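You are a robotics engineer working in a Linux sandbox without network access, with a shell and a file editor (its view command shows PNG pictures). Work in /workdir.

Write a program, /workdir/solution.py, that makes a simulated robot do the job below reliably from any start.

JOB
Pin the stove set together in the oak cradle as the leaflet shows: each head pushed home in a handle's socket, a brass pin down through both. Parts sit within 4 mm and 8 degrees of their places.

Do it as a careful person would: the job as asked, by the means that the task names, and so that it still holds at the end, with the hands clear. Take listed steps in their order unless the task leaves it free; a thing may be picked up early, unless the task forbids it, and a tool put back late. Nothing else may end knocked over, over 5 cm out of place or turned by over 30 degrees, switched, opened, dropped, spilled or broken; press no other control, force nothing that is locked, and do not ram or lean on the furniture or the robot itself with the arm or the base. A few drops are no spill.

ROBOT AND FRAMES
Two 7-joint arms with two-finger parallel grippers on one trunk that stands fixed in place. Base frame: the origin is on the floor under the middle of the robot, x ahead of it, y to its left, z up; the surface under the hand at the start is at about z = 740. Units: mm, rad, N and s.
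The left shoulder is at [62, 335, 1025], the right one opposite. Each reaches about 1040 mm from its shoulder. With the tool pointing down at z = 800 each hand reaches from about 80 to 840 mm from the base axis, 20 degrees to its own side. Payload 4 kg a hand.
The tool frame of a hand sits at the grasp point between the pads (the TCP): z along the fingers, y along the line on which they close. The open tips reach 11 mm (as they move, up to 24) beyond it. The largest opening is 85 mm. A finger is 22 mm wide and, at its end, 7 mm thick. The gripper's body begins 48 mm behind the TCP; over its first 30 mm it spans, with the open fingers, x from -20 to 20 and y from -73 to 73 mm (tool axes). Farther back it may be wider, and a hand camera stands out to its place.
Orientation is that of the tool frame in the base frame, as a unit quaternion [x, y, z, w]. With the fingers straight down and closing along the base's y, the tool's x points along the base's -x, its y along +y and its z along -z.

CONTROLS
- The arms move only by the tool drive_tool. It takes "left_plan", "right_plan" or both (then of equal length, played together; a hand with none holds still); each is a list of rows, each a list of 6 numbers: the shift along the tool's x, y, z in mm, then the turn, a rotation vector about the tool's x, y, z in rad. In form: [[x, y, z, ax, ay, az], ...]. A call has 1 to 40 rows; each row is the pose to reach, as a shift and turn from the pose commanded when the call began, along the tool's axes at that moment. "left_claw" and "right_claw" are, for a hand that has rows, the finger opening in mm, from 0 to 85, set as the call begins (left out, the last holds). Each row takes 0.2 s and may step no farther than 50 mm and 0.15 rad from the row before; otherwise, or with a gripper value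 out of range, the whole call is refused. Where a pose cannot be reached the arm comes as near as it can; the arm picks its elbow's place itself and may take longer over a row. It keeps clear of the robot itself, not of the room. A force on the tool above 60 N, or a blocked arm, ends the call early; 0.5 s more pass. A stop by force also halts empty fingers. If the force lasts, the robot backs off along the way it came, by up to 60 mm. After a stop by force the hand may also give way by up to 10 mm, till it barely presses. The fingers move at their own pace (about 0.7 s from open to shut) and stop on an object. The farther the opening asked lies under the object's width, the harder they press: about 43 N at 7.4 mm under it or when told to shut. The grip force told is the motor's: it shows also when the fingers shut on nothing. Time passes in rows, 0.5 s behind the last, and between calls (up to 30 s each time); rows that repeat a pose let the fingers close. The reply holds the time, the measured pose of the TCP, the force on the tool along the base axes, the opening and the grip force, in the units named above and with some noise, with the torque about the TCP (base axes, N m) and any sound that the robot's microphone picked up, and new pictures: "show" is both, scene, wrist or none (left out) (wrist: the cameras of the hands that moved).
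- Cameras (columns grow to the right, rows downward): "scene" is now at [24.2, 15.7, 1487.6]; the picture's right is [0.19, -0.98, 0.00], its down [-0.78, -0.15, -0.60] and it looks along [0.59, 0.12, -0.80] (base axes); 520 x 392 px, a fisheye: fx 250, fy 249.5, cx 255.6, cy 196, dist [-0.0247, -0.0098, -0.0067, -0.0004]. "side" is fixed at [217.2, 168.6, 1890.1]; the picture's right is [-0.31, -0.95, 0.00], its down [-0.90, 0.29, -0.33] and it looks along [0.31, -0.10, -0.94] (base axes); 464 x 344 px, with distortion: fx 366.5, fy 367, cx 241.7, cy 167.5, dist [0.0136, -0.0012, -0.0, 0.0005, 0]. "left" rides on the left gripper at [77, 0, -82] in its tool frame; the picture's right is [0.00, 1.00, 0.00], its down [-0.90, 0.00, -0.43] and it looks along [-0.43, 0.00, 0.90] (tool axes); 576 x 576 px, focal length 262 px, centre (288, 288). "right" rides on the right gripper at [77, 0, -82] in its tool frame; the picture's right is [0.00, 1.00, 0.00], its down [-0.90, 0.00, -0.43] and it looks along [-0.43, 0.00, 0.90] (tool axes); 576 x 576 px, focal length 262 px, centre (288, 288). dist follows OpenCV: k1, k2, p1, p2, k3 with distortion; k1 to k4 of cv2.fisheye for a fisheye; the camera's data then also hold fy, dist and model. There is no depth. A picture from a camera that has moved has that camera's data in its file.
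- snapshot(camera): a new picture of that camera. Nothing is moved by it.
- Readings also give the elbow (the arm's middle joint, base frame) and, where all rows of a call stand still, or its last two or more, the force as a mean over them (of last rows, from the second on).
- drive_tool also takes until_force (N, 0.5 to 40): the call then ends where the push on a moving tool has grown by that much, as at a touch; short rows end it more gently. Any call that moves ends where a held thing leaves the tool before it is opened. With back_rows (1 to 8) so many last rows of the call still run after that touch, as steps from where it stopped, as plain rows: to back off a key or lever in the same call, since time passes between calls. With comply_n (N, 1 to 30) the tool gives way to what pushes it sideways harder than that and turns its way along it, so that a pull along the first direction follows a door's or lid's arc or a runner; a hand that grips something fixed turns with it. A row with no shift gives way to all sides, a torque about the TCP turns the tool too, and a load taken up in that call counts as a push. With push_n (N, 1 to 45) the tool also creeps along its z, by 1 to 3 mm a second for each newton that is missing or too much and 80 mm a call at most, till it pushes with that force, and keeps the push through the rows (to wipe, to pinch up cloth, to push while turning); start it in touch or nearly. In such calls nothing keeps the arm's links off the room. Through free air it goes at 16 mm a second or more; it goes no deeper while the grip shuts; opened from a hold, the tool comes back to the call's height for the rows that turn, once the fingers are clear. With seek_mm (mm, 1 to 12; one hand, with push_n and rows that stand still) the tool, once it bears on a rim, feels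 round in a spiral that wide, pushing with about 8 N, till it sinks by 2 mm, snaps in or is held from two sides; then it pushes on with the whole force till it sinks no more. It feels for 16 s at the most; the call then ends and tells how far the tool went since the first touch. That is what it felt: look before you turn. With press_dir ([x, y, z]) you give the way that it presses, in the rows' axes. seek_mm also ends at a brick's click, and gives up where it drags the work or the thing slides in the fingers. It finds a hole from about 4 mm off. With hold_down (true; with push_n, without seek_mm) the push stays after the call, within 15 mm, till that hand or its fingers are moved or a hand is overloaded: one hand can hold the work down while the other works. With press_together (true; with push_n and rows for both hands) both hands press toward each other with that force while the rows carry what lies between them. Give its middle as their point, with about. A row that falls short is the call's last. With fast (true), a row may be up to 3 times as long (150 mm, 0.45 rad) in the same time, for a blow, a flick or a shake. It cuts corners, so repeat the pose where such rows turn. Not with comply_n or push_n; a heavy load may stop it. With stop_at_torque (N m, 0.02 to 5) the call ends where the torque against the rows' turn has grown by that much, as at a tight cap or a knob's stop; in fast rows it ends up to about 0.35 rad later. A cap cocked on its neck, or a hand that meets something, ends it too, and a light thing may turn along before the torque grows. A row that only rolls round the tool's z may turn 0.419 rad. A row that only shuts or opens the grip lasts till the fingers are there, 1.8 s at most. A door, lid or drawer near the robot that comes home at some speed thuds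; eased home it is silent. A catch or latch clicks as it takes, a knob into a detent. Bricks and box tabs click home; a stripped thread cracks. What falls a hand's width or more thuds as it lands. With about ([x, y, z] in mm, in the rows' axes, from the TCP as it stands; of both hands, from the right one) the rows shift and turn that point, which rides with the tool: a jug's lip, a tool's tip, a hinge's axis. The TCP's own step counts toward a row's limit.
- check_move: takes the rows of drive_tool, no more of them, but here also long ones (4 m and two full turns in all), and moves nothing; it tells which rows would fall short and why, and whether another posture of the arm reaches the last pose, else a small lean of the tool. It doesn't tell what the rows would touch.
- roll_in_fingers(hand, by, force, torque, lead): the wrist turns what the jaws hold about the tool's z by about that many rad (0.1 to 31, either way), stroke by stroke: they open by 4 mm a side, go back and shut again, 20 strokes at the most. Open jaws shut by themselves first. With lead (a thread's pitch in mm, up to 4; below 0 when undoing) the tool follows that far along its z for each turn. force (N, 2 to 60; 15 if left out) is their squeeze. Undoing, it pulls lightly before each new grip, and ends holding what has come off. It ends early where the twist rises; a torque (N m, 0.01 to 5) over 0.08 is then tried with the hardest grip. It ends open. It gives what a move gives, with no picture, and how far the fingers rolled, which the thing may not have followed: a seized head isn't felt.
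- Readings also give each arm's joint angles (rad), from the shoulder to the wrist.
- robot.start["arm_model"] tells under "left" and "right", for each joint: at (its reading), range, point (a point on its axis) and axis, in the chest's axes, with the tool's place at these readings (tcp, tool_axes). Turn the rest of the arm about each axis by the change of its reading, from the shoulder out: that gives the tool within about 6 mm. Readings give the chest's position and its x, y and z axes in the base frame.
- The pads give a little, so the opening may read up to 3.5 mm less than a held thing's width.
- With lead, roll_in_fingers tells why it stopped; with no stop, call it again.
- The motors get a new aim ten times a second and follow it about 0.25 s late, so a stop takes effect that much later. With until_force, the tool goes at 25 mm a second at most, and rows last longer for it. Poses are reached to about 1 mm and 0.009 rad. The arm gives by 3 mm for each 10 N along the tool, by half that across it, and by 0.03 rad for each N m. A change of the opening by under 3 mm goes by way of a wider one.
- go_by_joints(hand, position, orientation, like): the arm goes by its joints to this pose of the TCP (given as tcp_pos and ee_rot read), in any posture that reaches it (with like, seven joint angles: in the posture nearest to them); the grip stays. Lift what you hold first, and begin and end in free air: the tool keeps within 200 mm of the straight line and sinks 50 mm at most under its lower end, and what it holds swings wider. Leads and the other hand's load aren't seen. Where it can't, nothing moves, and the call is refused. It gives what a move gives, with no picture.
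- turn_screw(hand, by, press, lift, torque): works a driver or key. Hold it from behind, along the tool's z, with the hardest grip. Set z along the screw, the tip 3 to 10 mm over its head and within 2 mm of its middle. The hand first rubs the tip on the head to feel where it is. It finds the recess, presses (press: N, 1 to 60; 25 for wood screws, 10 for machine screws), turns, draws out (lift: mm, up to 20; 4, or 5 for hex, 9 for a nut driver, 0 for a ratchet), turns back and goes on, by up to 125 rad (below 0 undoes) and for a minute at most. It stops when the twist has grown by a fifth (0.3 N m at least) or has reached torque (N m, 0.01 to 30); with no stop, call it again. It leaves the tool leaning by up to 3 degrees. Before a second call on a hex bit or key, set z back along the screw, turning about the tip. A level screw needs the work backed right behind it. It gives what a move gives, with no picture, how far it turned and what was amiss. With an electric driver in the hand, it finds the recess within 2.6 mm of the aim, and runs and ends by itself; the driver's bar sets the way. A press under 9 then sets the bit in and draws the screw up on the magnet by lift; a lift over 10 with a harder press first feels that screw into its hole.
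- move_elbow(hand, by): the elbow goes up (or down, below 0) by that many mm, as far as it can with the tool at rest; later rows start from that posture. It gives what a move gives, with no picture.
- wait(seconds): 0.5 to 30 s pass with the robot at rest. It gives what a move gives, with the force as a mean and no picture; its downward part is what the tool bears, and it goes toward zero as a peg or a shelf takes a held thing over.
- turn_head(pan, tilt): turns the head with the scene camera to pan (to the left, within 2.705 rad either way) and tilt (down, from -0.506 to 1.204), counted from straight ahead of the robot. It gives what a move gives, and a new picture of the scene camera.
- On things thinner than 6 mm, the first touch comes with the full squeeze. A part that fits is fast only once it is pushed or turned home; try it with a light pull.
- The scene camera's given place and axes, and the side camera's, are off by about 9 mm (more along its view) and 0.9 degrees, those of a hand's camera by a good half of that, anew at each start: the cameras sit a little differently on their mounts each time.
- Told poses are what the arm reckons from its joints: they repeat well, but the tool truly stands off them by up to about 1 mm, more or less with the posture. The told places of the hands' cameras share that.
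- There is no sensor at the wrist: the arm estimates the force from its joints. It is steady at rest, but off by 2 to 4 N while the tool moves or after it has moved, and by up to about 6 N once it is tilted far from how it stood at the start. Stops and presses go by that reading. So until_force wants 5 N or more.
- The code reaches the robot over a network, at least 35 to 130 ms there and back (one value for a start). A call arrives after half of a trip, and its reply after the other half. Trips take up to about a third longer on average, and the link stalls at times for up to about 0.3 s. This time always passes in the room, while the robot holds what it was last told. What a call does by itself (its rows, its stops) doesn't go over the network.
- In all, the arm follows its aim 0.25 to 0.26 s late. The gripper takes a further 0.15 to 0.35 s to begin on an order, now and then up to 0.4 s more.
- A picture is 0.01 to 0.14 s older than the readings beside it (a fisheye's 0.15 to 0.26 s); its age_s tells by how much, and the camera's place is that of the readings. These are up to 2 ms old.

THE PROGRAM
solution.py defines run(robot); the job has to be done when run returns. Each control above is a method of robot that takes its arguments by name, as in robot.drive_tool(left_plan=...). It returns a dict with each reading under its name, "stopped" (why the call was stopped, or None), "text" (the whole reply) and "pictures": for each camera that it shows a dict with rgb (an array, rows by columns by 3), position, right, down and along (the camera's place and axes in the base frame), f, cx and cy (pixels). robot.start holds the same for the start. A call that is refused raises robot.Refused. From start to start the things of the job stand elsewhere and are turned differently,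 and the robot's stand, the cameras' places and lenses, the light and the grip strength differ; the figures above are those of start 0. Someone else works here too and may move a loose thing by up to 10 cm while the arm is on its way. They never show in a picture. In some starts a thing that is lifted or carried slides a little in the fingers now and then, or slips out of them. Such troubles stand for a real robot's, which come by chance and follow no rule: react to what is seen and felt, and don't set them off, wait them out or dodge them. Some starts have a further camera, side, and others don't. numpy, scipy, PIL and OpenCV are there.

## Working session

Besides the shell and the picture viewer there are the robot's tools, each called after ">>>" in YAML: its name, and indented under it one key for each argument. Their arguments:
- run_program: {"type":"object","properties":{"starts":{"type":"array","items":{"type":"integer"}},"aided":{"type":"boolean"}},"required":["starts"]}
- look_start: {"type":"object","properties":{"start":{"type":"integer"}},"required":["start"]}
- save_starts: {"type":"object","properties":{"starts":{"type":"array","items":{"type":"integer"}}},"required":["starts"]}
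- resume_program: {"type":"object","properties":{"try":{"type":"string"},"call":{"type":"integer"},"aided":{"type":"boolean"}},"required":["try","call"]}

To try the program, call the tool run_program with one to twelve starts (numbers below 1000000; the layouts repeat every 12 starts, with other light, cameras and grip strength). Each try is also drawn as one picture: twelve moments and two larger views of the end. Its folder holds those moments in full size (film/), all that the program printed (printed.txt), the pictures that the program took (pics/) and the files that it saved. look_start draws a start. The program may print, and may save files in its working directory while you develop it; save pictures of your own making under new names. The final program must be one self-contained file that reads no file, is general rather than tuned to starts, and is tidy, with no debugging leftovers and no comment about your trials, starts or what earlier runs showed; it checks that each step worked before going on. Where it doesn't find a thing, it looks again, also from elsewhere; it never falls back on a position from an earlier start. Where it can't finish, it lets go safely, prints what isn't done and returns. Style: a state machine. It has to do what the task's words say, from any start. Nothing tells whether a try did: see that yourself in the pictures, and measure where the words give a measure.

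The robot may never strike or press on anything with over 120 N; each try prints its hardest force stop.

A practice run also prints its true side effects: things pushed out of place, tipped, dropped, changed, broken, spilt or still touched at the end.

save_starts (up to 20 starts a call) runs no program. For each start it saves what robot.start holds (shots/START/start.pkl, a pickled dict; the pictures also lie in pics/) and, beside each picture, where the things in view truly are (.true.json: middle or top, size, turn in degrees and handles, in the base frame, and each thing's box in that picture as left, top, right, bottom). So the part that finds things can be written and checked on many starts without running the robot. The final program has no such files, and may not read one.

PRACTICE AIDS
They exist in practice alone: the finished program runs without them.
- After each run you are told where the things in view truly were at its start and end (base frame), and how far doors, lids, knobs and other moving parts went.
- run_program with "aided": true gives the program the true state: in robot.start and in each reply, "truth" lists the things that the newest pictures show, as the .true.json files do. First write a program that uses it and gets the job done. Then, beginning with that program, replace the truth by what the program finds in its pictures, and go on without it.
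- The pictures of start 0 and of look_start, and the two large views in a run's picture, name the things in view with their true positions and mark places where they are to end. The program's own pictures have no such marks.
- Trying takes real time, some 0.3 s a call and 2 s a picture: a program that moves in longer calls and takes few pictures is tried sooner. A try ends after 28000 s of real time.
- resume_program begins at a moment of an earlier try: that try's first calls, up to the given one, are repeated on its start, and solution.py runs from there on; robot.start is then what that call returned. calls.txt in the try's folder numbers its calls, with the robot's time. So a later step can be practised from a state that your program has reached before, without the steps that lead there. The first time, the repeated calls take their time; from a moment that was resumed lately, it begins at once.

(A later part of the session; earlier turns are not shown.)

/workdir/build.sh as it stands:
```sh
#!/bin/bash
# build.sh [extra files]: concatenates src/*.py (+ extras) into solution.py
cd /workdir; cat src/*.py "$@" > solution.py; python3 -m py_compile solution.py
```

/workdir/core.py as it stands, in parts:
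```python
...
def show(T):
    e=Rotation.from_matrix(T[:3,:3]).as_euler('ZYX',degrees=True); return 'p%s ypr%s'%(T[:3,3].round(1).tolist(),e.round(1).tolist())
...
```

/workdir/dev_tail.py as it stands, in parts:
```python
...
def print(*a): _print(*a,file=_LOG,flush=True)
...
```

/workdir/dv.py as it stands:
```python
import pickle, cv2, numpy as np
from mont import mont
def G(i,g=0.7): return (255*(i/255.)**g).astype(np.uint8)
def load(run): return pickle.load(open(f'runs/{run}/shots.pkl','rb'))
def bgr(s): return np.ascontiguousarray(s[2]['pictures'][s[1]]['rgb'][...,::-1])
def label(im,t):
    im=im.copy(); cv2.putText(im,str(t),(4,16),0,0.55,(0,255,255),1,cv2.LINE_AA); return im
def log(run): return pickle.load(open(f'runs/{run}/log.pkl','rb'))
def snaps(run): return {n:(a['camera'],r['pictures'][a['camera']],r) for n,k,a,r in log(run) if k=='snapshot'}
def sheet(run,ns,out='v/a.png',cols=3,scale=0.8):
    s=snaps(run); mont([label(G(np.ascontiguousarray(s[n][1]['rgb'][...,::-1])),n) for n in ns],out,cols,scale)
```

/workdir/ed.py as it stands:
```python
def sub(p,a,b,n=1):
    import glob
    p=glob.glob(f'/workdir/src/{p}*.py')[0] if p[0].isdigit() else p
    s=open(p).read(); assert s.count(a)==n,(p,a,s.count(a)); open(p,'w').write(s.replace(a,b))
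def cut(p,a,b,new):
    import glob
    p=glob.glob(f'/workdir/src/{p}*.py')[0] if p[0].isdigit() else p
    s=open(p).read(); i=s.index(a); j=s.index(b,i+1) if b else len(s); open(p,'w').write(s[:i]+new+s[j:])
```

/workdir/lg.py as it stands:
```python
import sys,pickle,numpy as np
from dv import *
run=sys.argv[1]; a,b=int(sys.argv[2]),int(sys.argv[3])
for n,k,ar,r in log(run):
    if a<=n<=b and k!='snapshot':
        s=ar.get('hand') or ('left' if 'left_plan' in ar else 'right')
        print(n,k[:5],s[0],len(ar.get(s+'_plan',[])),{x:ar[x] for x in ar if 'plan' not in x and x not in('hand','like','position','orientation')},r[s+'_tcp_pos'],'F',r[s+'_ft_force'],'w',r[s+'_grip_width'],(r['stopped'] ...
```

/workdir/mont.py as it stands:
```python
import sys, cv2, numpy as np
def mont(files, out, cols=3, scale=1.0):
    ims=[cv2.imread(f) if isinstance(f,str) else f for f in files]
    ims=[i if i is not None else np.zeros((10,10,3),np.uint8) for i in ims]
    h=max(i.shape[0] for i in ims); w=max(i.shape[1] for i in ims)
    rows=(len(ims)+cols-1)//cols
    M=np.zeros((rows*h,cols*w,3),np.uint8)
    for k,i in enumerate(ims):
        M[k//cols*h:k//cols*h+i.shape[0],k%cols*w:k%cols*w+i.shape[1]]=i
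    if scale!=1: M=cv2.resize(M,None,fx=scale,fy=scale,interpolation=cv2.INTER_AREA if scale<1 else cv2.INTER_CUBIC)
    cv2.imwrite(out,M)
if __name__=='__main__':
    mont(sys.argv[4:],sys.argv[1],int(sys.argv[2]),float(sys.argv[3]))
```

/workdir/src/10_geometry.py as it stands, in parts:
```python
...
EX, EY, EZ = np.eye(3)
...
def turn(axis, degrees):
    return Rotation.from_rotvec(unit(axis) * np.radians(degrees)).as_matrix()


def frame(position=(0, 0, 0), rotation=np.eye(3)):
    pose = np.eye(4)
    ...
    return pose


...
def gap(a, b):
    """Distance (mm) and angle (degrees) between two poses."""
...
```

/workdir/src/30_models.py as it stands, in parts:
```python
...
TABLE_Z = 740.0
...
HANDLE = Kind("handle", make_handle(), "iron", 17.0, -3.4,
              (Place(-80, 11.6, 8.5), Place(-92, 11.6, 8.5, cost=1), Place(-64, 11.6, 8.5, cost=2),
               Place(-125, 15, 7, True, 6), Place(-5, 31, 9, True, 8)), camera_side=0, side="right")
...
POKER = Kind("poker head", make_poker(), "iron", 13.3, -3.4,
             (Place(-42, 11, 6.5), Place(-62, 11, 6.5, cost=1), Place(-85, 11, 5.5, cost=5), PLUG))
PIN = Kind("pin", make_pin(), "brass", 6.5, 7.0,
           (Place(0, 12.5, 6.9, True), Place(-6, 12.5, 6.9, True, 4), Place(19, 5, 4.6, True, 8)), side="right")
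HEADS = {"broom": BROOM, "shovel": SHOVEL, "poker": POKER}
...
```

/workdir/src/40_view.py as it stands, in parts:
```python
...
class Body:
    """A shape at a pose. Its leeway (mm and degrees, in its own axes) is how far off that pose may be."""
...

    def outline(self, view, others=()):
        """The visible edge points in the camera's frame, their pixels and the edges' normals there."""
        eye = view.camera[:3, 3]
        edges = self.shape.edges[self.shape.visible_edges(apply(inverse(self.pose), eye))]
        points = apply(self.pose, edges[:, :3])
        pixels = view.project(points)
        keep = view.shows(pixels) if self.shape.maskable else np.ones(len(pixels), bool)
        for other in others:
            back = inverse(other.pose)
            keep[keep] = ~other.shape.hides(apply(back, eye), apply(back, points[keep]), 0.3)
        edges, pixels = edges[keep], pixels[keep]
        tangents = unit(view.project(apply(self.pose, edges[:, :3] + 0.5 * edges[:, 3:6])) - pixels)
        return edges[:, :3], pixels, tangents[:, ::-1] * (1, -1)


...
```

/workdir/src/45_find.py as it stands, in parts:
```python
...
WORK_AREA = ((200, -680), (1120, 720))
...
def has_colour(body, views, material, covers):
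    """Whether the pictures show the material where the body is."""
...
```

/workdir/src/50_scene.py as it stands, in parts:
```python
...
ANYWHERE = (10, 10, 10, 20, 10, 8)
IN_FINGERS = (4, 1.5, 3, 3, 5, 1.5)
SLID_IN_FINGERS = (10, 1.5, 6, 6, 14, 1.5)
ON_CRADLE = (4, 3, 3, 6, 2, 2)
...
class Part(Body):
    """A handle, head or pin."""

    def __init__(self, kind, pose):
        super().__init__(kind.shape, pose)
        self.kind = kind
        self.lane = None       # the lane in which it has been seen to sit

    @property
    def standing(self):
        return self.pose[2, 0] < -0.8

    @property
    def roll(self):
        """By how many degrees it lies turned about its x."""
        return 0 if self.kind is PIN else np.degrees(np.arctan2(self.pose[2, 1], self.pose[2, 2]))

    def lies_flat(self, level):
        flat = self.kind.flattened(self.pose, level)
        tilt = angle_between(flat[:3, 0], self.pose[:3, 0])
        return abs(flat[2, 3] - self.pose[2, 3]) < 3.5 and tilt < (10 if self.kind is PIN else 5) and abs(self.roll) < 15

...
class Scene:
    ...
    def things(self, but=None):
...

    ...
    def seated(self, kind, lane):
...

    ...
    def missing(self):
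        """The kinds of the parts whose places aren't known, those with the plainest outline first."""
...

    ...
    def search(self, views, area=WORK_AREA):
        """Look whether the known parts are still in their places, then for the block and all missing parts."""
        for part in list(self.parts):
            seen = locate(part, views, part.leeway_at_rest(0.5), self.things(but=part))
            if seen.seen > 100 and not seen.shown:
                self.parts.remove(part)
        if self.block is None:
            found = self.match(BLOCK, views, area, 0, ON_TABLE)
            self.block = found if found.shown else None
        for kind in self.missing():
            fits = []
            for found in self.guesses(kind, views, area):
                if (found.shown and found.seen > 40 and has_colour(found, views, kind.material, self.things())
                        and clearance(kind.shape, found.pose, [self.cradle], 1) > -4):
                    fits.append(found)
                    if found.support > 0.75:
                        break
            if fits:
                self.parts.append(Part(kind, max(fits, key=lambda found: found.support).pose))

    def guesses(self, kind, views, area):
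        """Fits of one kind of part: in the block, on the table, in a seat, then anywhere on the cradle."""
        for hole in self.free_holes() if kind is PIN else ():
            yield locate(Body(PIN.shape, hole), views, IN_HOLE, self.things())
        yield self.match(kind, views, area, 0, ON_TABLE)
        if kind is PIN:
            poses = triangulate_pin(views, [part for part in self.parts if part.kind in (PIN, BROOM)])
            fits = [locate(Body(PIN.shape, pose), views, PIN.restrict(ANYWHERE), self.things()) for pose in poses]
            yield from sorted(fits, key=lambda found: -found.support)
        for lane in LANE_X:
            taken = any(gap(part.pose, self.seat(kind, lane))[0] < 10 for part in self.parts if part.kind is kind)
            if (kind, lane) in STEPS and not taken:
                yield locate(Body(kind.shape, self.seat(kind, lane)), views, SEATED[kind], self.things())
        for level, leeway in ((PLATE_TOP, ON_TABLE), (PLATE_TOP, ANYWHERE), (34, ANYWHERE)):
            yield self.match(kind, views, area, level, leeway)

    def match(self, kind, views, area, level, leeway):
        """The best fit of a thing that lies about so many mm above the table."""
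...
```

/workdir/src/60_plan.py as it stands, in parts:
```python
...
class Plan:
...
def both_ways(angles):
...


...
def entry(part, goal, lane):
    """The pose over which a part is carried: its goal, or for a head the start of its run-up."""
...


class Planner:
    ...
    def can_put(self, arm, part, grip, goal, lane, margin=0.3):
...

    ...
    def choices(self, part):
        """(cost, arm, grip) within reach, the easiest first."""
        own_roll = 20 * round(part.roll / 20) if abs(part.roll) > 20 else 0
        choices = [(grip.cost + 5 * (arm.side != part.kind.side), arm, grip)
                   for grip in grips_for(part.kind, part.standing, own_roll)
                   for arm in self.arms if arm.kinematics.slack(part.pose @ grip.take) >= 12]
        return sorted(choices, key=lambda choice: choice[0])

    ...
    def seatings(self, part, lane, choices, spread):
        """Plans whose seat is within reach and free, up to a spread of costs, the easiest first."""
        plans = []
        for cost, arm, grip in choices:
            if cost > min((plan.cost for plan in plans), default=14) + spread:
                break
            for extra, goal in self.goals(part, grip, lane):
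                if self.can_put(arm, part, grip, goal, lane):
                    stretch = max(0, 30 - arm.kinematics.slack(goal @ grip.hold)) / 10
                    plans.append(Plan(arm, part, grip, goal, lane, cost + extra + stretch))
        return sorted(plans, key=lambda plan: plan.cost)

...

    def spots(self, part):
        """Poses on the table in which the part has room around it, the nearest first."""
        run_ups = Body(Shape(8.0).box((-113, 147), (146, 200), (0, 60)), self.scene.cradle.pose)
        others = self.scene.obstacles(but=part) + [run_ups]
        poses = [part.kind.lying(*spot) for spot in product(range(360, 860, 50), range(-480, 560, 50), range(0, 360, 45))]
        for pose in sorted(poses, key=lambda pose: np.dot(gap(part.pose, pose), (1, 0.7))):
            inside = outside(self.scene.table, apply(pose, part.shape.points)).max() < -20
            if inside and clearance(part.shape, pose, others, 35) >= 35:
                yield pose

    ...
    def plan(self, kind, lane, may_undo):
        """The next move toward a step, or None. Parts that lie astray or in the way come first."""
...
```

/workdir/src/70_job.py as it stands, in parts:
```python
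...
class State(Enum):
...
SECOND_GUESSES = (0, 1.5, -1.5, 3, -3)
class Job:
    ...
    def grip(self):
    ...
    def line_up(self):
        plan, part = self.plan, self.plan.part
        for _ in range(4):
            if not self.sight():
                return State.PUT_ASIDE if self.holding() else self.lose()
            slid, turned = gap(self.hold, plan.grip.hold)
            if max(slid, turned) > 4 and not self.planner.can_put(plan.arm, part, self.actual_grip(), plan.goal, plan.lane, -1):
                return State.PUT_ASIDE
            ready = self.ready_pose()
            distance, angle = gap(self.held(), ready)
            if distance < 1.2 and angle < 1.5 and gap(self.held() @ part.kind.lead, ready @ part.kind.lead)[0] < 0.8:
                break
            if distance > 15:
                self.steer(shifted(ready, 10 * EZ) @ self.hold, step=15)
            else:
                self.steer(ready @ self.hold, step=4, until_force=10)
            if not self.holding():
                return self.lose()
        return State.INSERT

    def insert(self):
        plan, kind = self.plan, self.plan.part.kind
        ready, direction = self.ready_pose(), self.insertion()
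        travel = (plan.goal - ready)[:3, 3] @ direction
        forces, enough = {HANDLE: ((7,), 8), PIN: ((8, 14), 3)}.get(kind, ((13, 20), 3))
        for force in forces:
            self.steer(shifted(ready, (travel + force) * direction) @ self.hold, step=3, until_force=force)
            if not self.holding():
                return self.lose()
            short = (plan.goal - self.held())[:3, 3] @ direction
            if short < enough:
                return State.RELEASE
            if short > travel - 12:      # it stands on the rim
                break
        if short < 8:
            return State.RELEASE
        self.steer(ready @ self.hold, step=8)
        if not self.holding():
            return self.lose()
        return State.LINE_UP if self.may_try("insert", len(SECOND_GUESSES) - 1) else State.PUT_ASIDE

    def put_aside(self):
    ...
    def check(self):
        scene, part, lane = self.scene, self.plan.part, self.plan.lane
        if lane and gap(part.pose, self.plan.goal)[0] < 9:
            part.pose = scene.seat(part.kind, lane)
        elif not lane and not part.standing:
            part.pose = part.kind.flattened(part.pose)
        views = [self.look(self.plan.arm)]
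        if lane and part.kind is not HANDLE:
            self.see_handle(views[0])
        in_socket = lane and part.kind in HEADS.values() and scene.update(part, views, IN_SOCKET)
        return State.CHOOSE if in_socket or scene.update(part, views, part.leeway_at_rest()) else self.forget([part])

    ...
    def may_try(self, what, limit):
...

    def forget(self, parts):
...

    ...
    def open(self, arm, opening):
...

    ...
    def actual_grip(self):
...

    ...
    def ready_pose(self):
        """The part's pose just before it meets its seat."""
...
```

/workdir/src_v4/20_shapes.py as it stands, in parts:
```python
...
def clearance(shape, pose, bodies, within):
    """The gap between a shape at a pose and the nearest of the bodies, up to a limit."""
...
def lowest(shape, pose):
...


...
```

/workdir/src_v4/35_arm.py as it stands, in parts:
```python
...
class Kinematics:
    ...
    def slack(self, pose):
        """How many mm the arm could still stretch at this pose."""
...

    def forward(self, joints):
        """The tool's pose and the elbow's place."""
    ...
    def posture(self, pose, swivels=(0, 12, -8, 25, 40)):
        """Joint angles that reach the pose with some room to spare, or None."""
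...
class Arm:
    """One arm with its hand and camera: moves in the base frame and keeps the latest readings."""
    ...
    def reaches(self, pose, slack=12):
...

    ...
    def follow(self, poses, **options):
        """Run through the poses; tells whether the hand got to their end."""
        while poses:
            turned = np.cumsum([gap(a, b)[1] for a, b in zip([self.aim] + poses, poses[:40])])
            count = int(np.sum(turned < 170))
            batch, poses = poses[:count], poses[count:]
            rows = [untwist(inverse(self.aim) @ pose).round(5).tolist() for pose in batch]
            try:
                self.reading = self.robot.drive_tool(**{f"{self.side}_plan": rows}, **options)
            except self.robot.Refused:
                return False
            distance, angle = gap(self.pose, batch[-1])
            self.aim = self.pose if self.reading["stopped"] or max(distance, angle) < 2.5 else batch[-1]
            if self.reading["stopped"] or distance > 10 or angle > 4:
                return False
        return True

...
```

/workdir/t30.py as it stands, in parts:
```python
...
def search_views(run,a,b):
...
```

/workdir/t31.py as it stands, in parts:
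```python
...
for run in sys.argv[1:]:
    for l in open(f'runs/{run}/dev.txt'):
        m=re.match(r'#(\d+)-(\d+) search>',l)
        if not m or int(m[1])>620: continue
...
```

```bash
cd /workdir && cat > t32.py <<'E'
from core import *
S,start=pickle.load(open('runs/022_start11/scenes.pkl','rb'))
class RB: pass
RB.start=start; a=Arm(RB,'left'); K=a.kinematics; print(K.lengths,K.shoulder,K.limits.round(2).tolist())
for n,k,arg,r in log('022_start11'):
    if n in (130,133,135,141,142,143,144,164,235) and 'left_tcp_pos' in r:
        a.reading=r; p=K.posture(a.pose); print(n,show(a.pose),'slack %.1f'%K.slack(a.pose),r['left_joint angles'],None if p is None else p.round(2),K.forward(np.array(r['left_joint angles']))[0][:3,3].round())
import glob,re
for d in sorted(glob.glob('runs/01[2-9]*')+glob.glob('runs/02*')):
    try: L=log(d[5:])
    except Exception: continue
    x=[(n,re.search(r'row \d+: (.*)\)',r['text'])[1][:60]) for n,k,arg,r in L if 'out of reach' in r.get('text','')]
    if x: print(d,len(x),x[:3])
E
python3 t32.py
```

```text
[420.72013978 314.31304187 309.50001107] [  60.   330.  1024.9] [[-3.05, 3.05], [-2.2, 2.2], [-3.05, 3.05], [0.03, 2.53], [-3.05, 3.05], [-2.04, 2.04], [-3.05, 3.05]]
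130 p[782.7, 419.1, 768.4] ypr[107.4, -16.0, 171.8] slack 28.1 [0.017, 1.276, 0.054, 0.564, 0.269, 1.257, -1.932] [ 0.01  1.28 -0.    0.56  0.32  1.26 -1.95] [782. 421. 769.]
133 p[742.6, 122.7, 854.3] ypr[-89.2, -15.1, 177.9] slack 19.4 [0.031, 1.292, -0.944, 0.443, 0.635, 1.51, 1.183] [ 0.18  1.19  0.    0.46 -0.27  1.47  1.41] [745. 119. 844.]
135 p[742.3, 122.5, 811.9] ypr[-88.4, -14.3, 175.0] slack 10.8 [0.075, 1.379, -0.92, 0.332, 0.632, 1.552, 1.223] [ 0.18  1.3   0.    0.35 -0.26  1.53  1.39] [743. 118. 802.]
141 p[741.7, 121.4, 801.4] ypr[-87.3, -14.8, 172.3] slack 0.6 [0.154, 1.463, -0.915, 0.082, 0.625, 1.688, 1.297] None [742. 118. 792.]
142 p[741.2, 106.0, 802.0] ypr[-86.8, -14.7, 172.6] slack 0.5 [0.192, 1.477, -1.025, 0.033, 0.74, 1.7, 1.281] None [742. 102. 791.]
143 p[741.2, 100.2, 801.9] ypr[-86.8, -14.6, 172.7] slack -0.3 [0.208, 1.48, -1.023, 0.017, 0.74, 1.702, 1.279] None [741.  95. 792.]
144 p[739.2, 160.8, 801.8] ypr[-87.3, -14.8, 172.5] slack 9.7 [0.014, 1.431, -1.145, 0.3, 0.836, 1.623, 1.244] [ 0.12  1.33 -0.    0.33 -0.28  1.57  1.43] [741. 155. 791.]
164 p[740.5, 116.1, 803.5] ypr[-88.8, -13.4, 173.0] slack 0.3 [0.197, 1.478, -1.148, 0.017, 0.888, 1.719, 1.321] None [741. 110. 792.]
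235 p[741.9, 70.4, 801.0] ypr[-88.9, 2.4, -176.4] slack 13.3 [0.391, 1.29, 0.009, 0.382, 0.054, 1.429, 1.157] [ 0.39  1.29 -0.    0.38  0.06  1.43  1.15] [742.  71. 801.]
runs/012_start1 1 [(392, 'the arm would meet the other arm; short by 7.0 mm and 0.0 ra')]
runs/015_start23 1 [(118, 'joint 4 at its end (1 is at the shoulder); short by 14.0 mm ')]
runs/020_start12 1 [(21, 'joint 6 at its end (1 is at the shoulder); short by 14.0 mm ')]
runs/022_start11 3 [(141, 'joint 4 at its end (1 is at the shoulder); short by 4.0 mm a'), (142, 'joint 4 at its end (1 is at the shoulder); short by 4.0 mm a'), (169, 'joint 4 at its end (1 is at the shoulder); short by 9.0 mm a')]
```

```bash
cd /workdir && python3 lg.py 022_start2 805 808 | cut -c1-170; cat > e8.py <<'E'
from ed import *
sub('35','''            self.aim = self.pose if self.reading["stopped"] or max(distance, angle) < 2.5 else batch[-1]
''','''            cut_short = self.reading["stopped"] or "out of reach" in self.reading["text"]
            self.aim = self.pose if cut_short or max(distance, angle) < 2.5 else batch[-1]
''')
sub('40','''    def outline(self, view, others=()):''','''    @property
    def evidence(self):
        """By how many the edge points that show outnumber those that don't."""
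        return self.seen * (2 * self.support - 1)

    def outline(self, view, others=()):''')
sub('50','IN_FINGERS = (4, 1.5, 3, 3, 5, 1.5)','IN_FINGERS = (4, 1.5, 3, 2, 5, 1.5)')
cut('50','''            fits = []
''','''    def guesses''','''            if found := self.find(kind, views, area):
                self.parts.append(Part(kind, found.pose))

    def find(self, kind, views, area):
        """The likeliest fit of a part that isn't known yet, or None. A slim part may lie on its side."""
        fits = []
        for found in self.guesses(kind, views, area):
            if self.is_real(kind, found, views):
                fits.append(found)
                if found.support > 0.75:
                    break
        best = max(fits, default=None, key=lambda found: found.evidence)
        for roll in {POKER: (90, -90), HANDLE: (90,)}.get(kind, ()) if best else ():
            found = locate(Body(kind.shape, best.pose @ frame(rotation=turn(EX, roll))), views, ON_CRADLE, self.things())
            if self.is_real(kind, found, views):
                fits.append(found)
        return max(fits, default=None, key=lambda found: found.evidence)

    def is_real(self, kind, found, views):
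        """Whether a fit has the edges and the colour of its kind, and isn't sunk into the table or the cradle."""
        return (found.shown and found.seen > 40 and has_colour(found, views, kind.material, self.things())
                and lowest(kind.shape, found.pose) > TABLE_Z - 8 and clearance(kind.shape, found.pose, [self.cradle], 1) > -4)

''')
sub('60','own_roll = 20 * round(part.roll / 20) if','own_roll = 15 * round(part.roll / 15) if')
sub('60','''                    stretch = max(0, 30 - arm.kinematics.slack(goal @ grip.hold)) / 10
                    plans.append(Plan(arm, part, grip, goal, lane, cost + extra + stretch))''','''                    slack = min(arm.kinematics.slack(pose @ grip.hold) for pose in (goal, entry(part, goal, lane)))
                    plans.append(Plan(arm, part, grip, goal, lane, cost + extra + max(0, 30 - slack) / 8))''')
sub('60','''    def spots(self, part):''','''    def adjusted_goal(self, plan, grip):
        """The plan's goal, rolled a little if the arm needs that with the part as it is really held; or None."""
        arm, part, lane = plan.arm, plan.part, plan.lane
        has_slid = max(gap(grip.hold, plan.grip.hold)) > 4
        for roll in both_ways((0, 1.5, 3)):
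            goal = plan.goal @ frame(rotation=turn(EX, roll))
            if (all(arm.reaches(pose @ grip.hold, 8) for pose in (goal, entry(part, goal, lane)))
                    and (not has_slid or self.can_put(arm, part, grip, goal, lane, -1))):
                return goal
        return None

    def spots(self, part):''')
cut('70','''            slid, turned = gap(''','''            ready = self.ready_pose()
            distance''','''            goal = self.planner.adjusted_goal(plan, self.actual_grip())
            if goal is None:
                return State.PUT_ASIDE
            plan.goal = goal
''')
sub('70','''        elif not lane and not part.standing:
''','''        elif abs(part.roll) > 35:      # it has toppled
            return self.forget([part])
        elif not lane and not part.standing:
''')
sub('70','''        return State.LINE_UP if self.may_try("insert", len(SECOND_GUESSES) - 1) else State.PUT_ASIDE
''','''        if self.may_try("insert", len(SECOND_GUESSES) - 1):
            return State.LINE_UP
        if kind is PIN:      # the head's hole may not be where it is believed to be
            self.forget([self.scene.seated(HEADS[plan.lane], plan.lane)])
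        return State.PUT_ASIDE
''')
E
python3 e8.py && ./build.sh && cat > t33.py <<'E'
from t30 import *
import re,time
_l=locate
def locate(*a,**k):
    b=_l(*a,**k); OUT.append((round(b.support,2),round(b.evidence),round(Part(POKER,b.pose).roll))); return b
for run,kinds in [(r,(POKER,HANDLE)) for r in sys.argv[1:]]:
    for l in open(f'runs/{run}/dev.txt'):
        m=re.match(r'#(\d+)-(\d+) search>',l)
        if not m: continue
        c,vs=search_views(run,int(m[1])-1,int(m[2]))
        for k in kinds:
            if k not in c.missing(): continue
            OUT=[]; b=c.find(k,vs,WORK_AREA); print(run,m[1],k.name[:3],b and show(b.pose),str([o for o in OUT if o[0]>0.54]).replace('np.float64','').replace(' ',''))
E
python3 t33.py 022_start1 022_start2 022_start7 022_start11 | cut -c1-200
```

```text
805 drive r 3 {'right_claw': 70.0} [451.8, 48.9, 841.3] F [1.5, -0.1, 1.0] w 70.4 
807 drive r 2 {} [449.7, 64.0, 843.3] F [0.2, 0.1, 0.1] w 70.4 stopped in row 2 (right hand): the arm was blocked (upper arm on somet
808 drive r 3 {} [449.4, 63.5, 890.5] F [0.3, -0.3, 0.1] w 70.4 
022_start1 42 han p[672.2, -63.7, 769.1] ypr[116.9, -1.9, -77.0] []
022_start1 69 han p[643.2, -283.9, 758.6] ypr[85.8, -4.2, 0.5] []
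022_start1 118 han p[686.7, -73.2, 771.0] ypr[69.0, -7.0, -0.4] []
022_start1 167 han p[555.9, 84.5, 788.0] ypr[93.9, 3.0, 75.4] []
022_start1 190 han p[557.6, 64.6, 790.3] ypr[103.8, -5.5, 88.2] []
022_start1 199 han p[557.4, 64.5, 790.1] ypr[103.9, -4.8, -91.4] []
022_start1 229 han p[485.3, 67.4, 757.6] ypr[88.0, -3.0, -0.1] []
022_start1 418 pok p[516.9, 267.0, 753.9] ypr[-85.8, -3.1, 0.1] []
022_start2 42 han p[741.3, 138.5, 786.6] ypr[90.3, 0.1, -0.2] []
022_start2 67 han None []
022_start2 76 han p[611.6, -23.4, 819.8] ypr[122.4, -20.8, -8.3] []
022_start2 215 pok p[487.6, 243.9, 754.4] ypr[-101.1, -2.8, 89.9] []
022_start7 42 han p[711.4, -118.3, 771.0] ypr[95.3, -4.9, 22.2] []
022_start7 114 han p[640.0, -173.9, 771.8] ypr[104.5, -7.1, -0.5] []
022_start7 268 pok p[635.7, 130.7, 766.8] ypr[-74.8, -7.7, -1.9] []
022_start11 87 han p[622.3, -259.1, 756.9] ypr[152.9, -3.4, -0.0] []
022_start11 306 pok p[474.1, 281.6, 753.6] ypr[-103.2, -3.0, 0.7] []
```

```bash
cd /workdir && ls && wc -l src/*.py && ls runs | tail -5 && cat build.sh
```

```text
__pycache__
build.sh
cal0.npy
cal9.pkl
core.py
cradle.json
dev_drop.py
dev_opt.py
dev_resume.py
dev_tail.py
dv.py
e1.py
e2.py
e3.py
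e4.py
e5.py
e6.py
e7.py
e8.py
ed.py
exp_common.py
geo.py
lay.py
lg.py
lib0.py
mkres.py
mont.py
o1.txt
o2.txt
ofit.py
ov.py
p1.py
p2.py
p3.py
p4.py
p5.py
parts.json
pics
runs
shots
sm.py
solution.py
src
src_v1
src_v2
src_v3
src_v4
st.py
start0
t1.py
t10.py
t11.py
t12.py
t13.py
t14.py
t15.py
t16.py
t17.py
t18.py
t19.py
t2.py
t20.py
t21.py
t22.py
t23.py
t24.py
t25.py
t26.py
t27.py
t28.py
t29.py
t3.py
t30.py
t31.py
t32.py
t33.py
t4.py
t5.py
t6.py
t7.py
t8.py
t9.py
v
   17 src/00_head.py
   63 src/10_geometry.py
  146 src/20_shapes.py
  193 src/30_models.py
  165 src/35_arm.py
  185 src/40_view.py
  125 src/45_find.py
  234 src/50_scene.py
  350 src/60_plan.py
  394 src/70_job.py
 1872 total
021_start12
022_start1
022_start11
022_start2
022_start7
#!/bin/bash
# build.sh [extra files]: concatenates src/*.py (+ extras) into solution.py
cd /workdir; cat src/*.py "$@" > solution.py; python3 -m py_compile solution.py
```

```bash
cd /workdir && ls runs/022_start2 2>/dev/null; grep -n "^807\|^ *807" runs/022_start2/calls.txt | cut -c1-700; cat lg.py
```

```text
calls.txt
dev.txt
film
film.png
fits.pkl
log.pkl
pics
printed.txt
scenes.pkl
solution.py
807:807 1648.8 s drive_tool
import sys,pickle,numpy as np
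from dv import *
run=sys.argv[1]; a,b=int(sys.argv[2]),int(sys.argv[3])
for n,k,ar,r in log(run):
    if a<=n<=b and k!='snapshot':
        s=ar.get('hand') or ('left' if 'left_plan' in ar else 'right')
        print(n,k[:5],s[0],len(ar.get(s+'_plan',[])),{x:ar[x] for x in ar if 'plan' not in x and x not in('hand','like','position','orientation')},r[s+'_tcp_pos'],'F',r[s+'_ft_force'],'w',r[s+'_grip_width'],(r['stopped'] or '')[:70])
```

```bash
cd /workdir && python3 lg.py 022_start2 800 810 | cut -c1-260; python3 - <<'E'
from dv import *
for n,k,ar,r in log('022_start2'):
    if n in (807,808):
        print(n, r['stopped']); print(r['right_elbow'], r['left_elbow'], r['left_tcp_pos'], r['right_joint angles'], r['right_ee_rot'])
E
```

```text
801 drive r 7 {} [460.5, 111.4, 798.1] F [0.9, 0.2, 0.9] w 12.8 
802 drive r 13 {'until_force': 7} [460.9, 111.3, 767.8] F [0.3, -1.0, 2.8] w 12.8 stopped in row 11 (right hand): the force on the tool changed by as mu
803 drive r 3 {'right_claw': 22.0} [460.9, 111.3, 767.8] F [0.2, -0.4, 1.5] w 22.0 
804 drive r 10 {} [451.7, 46.0, 840.0] F [0.5, 0.1, 0.1] w 22.0 
805 drive r 3 {'right_claw': 70.0} [451.8, 48.9, 841.3] F [1.5, -0.1, 1.0] w 70.4 
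807 drive r 2 {} [449.7, 64.0, 843.3] F [0.2, 0.1, 0.1] w 70.4 stopped in row 2 (right hand): the arm was blocked (upper arm on somet
808 drive r 3 {} [449.4, 63.5, 890.5] F [0.3, -0.3, 0.1] w 70.4 
809 go_by r 0 {} [380.2, -299.4, 1000.0] F [-0.1, 0.4, -0.7] w 70.4 
810 go_by r 0 {} [465.7, 27.6, 889.8] F [0.8, 0.4, 0.6] w 70.4 
807 stopped in row 2 (right hand): the arm was blocked (upper arm on something outside); the commanded pose is now the measured one
[422.0, -428.9, 1215.9] [97.1, 336.0, 1444.0] [380.2, 359.5, 1000.0] [-0.243, 1.114, -1.117, 1.899, 0.841, 0.253, 0.466] [0.647, 0.656, 0.274, -0.276]
808 None
[407.0, -442.0, 1235.9] [97.1, 336.0, 1444.0] [380.2, 359.5, 1000.0] [-0.284, 1.061, -1.227, 1.878, 0.777, 0.361, 0.471] [0.647, 0.657, 0.274, -0.275]
```

```bash
cd /workdir && cat src/00_head.py src/10_geometry.py src/35_arm.py
```

```text
"""Pin the stove set together in its cradle: three handles, broom, shovel, poker, three pins.

The hand cameras find the things by colour and outline, and place them exactly by fitting the
edges of their models. A state machine (Job) takes the leaflet's steps one by one.
"""
from collections import Counter
from copy import copy
from dataclasses import dataclass, replace
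from enum import Enum, auto
from functools import cache, cached_property
from itertools import chain, combinations, islice, product

import cv2
import numpy as np
from scipy.spatial import ConvexHull
from scipy.spatial.transform import Rotation

# ---------------------------------------------------------------- geometry

EX, EY, EZ = np.eye(3)


def first(things):
    return next(filter(None, things), None)


def unit(v):
    v = np.asarray(v, float)
    return v / np.maximum(np.linalg.norm(v, axis=-1, keepdims=True), 1e-9)


def turn(axis, degrees):
    return Rotation.from_rotvec(unit(axis) * np.radians(degrees)).as_matrix()


def frame(position=(0, 0, 0), rotation=np.eye(3)):
    pose = np.eye(4)
    pose[:3, :3], pose[:3, 3] = rotation, position
    return pose


def twist(six):
    """The pose that a shift (mm) and a rotation vector (rad) describe."""
    return frame(six[:3], Rotation.from_rotvec(six[3:6]).as_matrix())


def untwist(pose):
    return np.r_[pose[:3, 3], Rotation.from_matrix(pose[:3, :3]).as_rotvec()]


def inverse(pose):
    return frame(-pose[:3, :3].T @ pose[:3, 3], pose[:3, :3].T)


def apply(pose, points):
    return np.asarray(points, float) @ pose[:3, :3].T + pose[:3, 3]


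def shifted(pose, by):
    return frame(by) @ pose


def heading(vector):
    return np.degrees(np.arctan2(vector[1], vector[0]))


def wrap(degrees):
    return (degrees + 180.0) % 360.0 - 180.0


def angle_between(a, b):
    return np.degrees(np.arccos(np.clip(unit(a) @ unit(b), -1, 1)))


def gap(a, b):
    """Distance (mm) and angle (degrees) between two poses."""
    six = untwist(inverse(a) @ b)
    return np.linalg.norm(six[:3]), np.degrees(np.linalg.norm(six[3:]))


# ---------------------------------------------------------------- the arms

TOOL_DOWN = np.diag([-1.0, 1.0, -1.0])
CAMERA_IN_TOOL = frame((77, 0, -82), turn(EY, -25.55) @ turn(EZ, 90))


def tool_rotation(yaw, lean=0.0, toward=0.0):
    """Fingers down and turned by yaw, then leaning their tips toward a compass direction."""
    return turn(turn(EZ, toward) @ EY, -lean) @ turn(EZ, yaw) @ TOOL_DOWN


class Kinematics:
    """The arm as shoulder, elbow and wrist, with the elbow kept high."""

    def __init__(self, model, chest):
        points, axes = np.array(model["point"], float), unit(model["axis"])
        tcp, tool = np.array(model["tcp"], float), np.array(model["tool_axes"], float).T
        for j, angle in enumerate(model["at"]):
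            back = Rotation.from_rotvec(-axes[j] * angle).as_matrix()
            points[j + 1:] = (points[j + 1:] - points[j]) @ back.T + points[j]
            axes[j + 1:] = axes[j + 1:] @ back.T
            tcp, tool = back @ (tcp - points[j]) + points[j], back @ tool
        self.signs = np.sign(axes.sum(axis=1))
        self.tool = tool
        self.shoulder = np.r_[points[0, :2], points[1, 2]] + chest
        self.lengths = np.diff([points[1, 2], points[3, 2], points[5, 2], tcp[2]])
        self.limits = np.array(model["range"], float)
        self.inward = -np.sign(self.shoulder[1])

    def wrist(self, pose):
        return pose[:3, 3] - self.lengths[2] * pose[:3, 2]

    def slack(self, pose):
        """How many mm the arm could still stretch at this pose."""
        return self.lengths[:2].sum() - np.linalg.norm(self.wrist(pose) - self.shoulder)

    def forward(self, joints):
        """The tool's pose and the elbow's place."""
        rotation, places = np.eye(3), [self.shoulder]
        for j, angle in enumerate(np.degrees(joints) * self.signs):
            rotation = rotation @ turn(EY if j % 2 else EZ, angle)
            if j % 2:
                places.append(places[-1] + self.lengths[j // 2] * rotation[:, 2])
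        return frame(places[3], rotation @ self.tool), places[1]

    def posture(self, pose, swivels=(0, 12, -8, 25, 40)):
        """Joint angles that reach the pose with some room to spare, or None."""
        upper, fore = self.lengths[:2]
        line = self.wrist(pose) - self.shoulder
        span = np.linalg.norm(line)
        if not abs(upper - fore) + 100 < span < upper + fore - 6:
            return None
        ahead = line / span
        along = (upper ** 2 - fore ** 2 + span ** 2) / (2 * span)
        up = unit(EZ - ahead[2] * ahead)
        for swivel in np.radians(swivels):
            side = np.cos(swivel) * up + np.sin(swivel) * self.inward * np.cross(up, ahead)
            elbow = along * ahead + np.sqrt(upper ** 2 - along ** 2) * side
            rotation, angles = np.eye(3), []
            for limb in (elbow / upper, (line - elbow) / fore, pose[:3, 2]):
                local = limb @ rotation
                a, b = np.arctan2(local[1], local[0]), np.arccos(np.clip(local[2], -1, 1))
                ca, sa, cb, sb = np.cos(a), np.sin(a), np.cos(b), np.sin(b)
                rotation = rotation @ [[ca * cb, -sa, ca * sb], [sa * cb, ca, sa * sb], [-sb, 0, cb]]
                angles += [a, b]
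            rest = rotation.T @ pose[:3, :3] @ self.tool.T
            joints = np.r_[angles, np.arctan2(rest[1, 0], rest[0, 0])] * self.signs
            room = np.minimum(joints - self.limits[:, 0], self.limits[:, 1] - joints)
            if room.min() > 0.08 and joints[5] > 0.3 and abs(joints[4]) < 1.7:
                return joints
        return None


def between(a, b, share, extra_turn=0.0):
    """A pose on the way from a to b: a straight line, a turn about the vertical and a tilt."""
    change = b[:3, :3] @ a[:3, :3].T
    quat = Rotation.from_matrix(change).as_quat()
    yaw = wrap(np.degrees(2 * np.arctan2(quat[2], quat[3])))
    tilt = Rotation.from_matrix(turn(EZ, -yaw) @ change).as_rotvec()
    rotation = turn(EZ, (yaw + extra_turn) * share) @ Rotation.from_rotvec(tilt * share).as_matrix()
    return frame(a[:3, 3] + share * (b[:3, 3] - a[:3, 3]), rotation @ a[:3, :3])


def way(a, b, step, angle_step):
    """Poses from a to b that start and end gently, at most so many mm and degrees apart."""
    piece = gap(a, between(a, b, 0.05))
    needed = 20 * max(piece[0] / step, piece[1] / angle_step)
    count = int(np.ceil(needed)) + (2 if needed > 2 else 0) or 1
    steps = np.minimum(np.minimum(np.arange(count), np.arange(count)[::-1]) + 1.0, 3)
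    if needed <= 2:
        steps[:] = 1
    return [between(a, b, share) for share in np.cumsum(steps) / steps.sum()]


def backed(pose, distance):
    """A tool's pose, drawn back along its fingers."""
    return pose @ frame((0, 0, -distance))


class Arm:
    """One arm with its hand and camera: moves in the base frame and keeps the latest readings."""

    def __init__(self, robot, side):
        self.robot, self.side = robot, side
        self.reading = robot.start
        self.aim = self.pose       # the commanded pose; it lies ahead of the measured one while the hand pushes
        self.kinematics = Kinematics(robot.start["arm_model"][side], robot.start["chest position"])
        self.mount = CAMERA_IN_TOOL.copy()
        self.table_colour = None
        self.home = frame(self.kinematics.shoulder + (320, 30, -25), tool_rotation(180))

    def read(self, name):
        return np.array(self.reading[f"{self.side}_{name}"], float)

    @property
    def pose(self):
        return frame(self.read("tcp_pos"), Rotation.from_quat(self.read("ee_rot")).as_matrix())

    @property
    def opening(self):
        return float(self.read("grip_width"))

    def reaches(self, pose, slack=12):
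        steep = angle_between(pose[:3, 2], -EZ) < 62
        return steep and self.kinematics.slack(pose) >= slack and self.kinematics.posture(pose) is not None

    def look(self):
        return View(self.robot.snapshot(camera=self.side)["pictures"][self.side], self, self.opening)

    def follow(self, poses, **options):
        """Run through the poses; tells whether the hand got to their end."""
        while poses:
            turned = np.cumsum([gap(a, b)[1] for a, b in zip([self.aim] + poses, poses[:40])])
            count = int(np.sum(turned < 170))
            batch, poses = poses[:count], poses[count:]
            rows = [untwist(inverse(self.aim) @ pose).round(5).tolist() for pose in batch]
            try:
                self.reading = self.robot.drive_tool(**{f"{self.side}_plan": rows}, **options)
            except self.robot.Refused:
                return False
            distance, angle = gap(self.pose, batch[-1])
            cut_short = self.reading["stopped"] or "out of reach" in self.reading["text"]
            self.aim = self.pose if cut_short or max(distance, angle) < 2.5 else batch[-1]
            if self.reading["stopped"] or distance > 10 or angle > 4:
                return False
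        return True

    def move(self, pose, step=35.0, **options):
        return self.follow(way(self.aim, pose, step, 7.0) + [pose], **options)

    def grip(self, opening):
        self.follow(way(self.aim, self.pose, 35, 7.0) + [self.pose] * 2, **{f"{self.side}_claw": float(opening)})

    def swing(self, pose):
        """Go by the joints; tells whether the hand got there."""
        try:
            self.reading = self.robot.go_by_joints(
                hand=self.side, position=pose[:3, 3].tolist(), like=self.kinematics.posture(pose).tolist(),
                orientation=Rotation.from_matrix(pose[:3, :3]).as_quat().tolist())
        except self.robot.Refused:
            return False
        self.aim = self.pose
        return not self.reading["stopped"]
```

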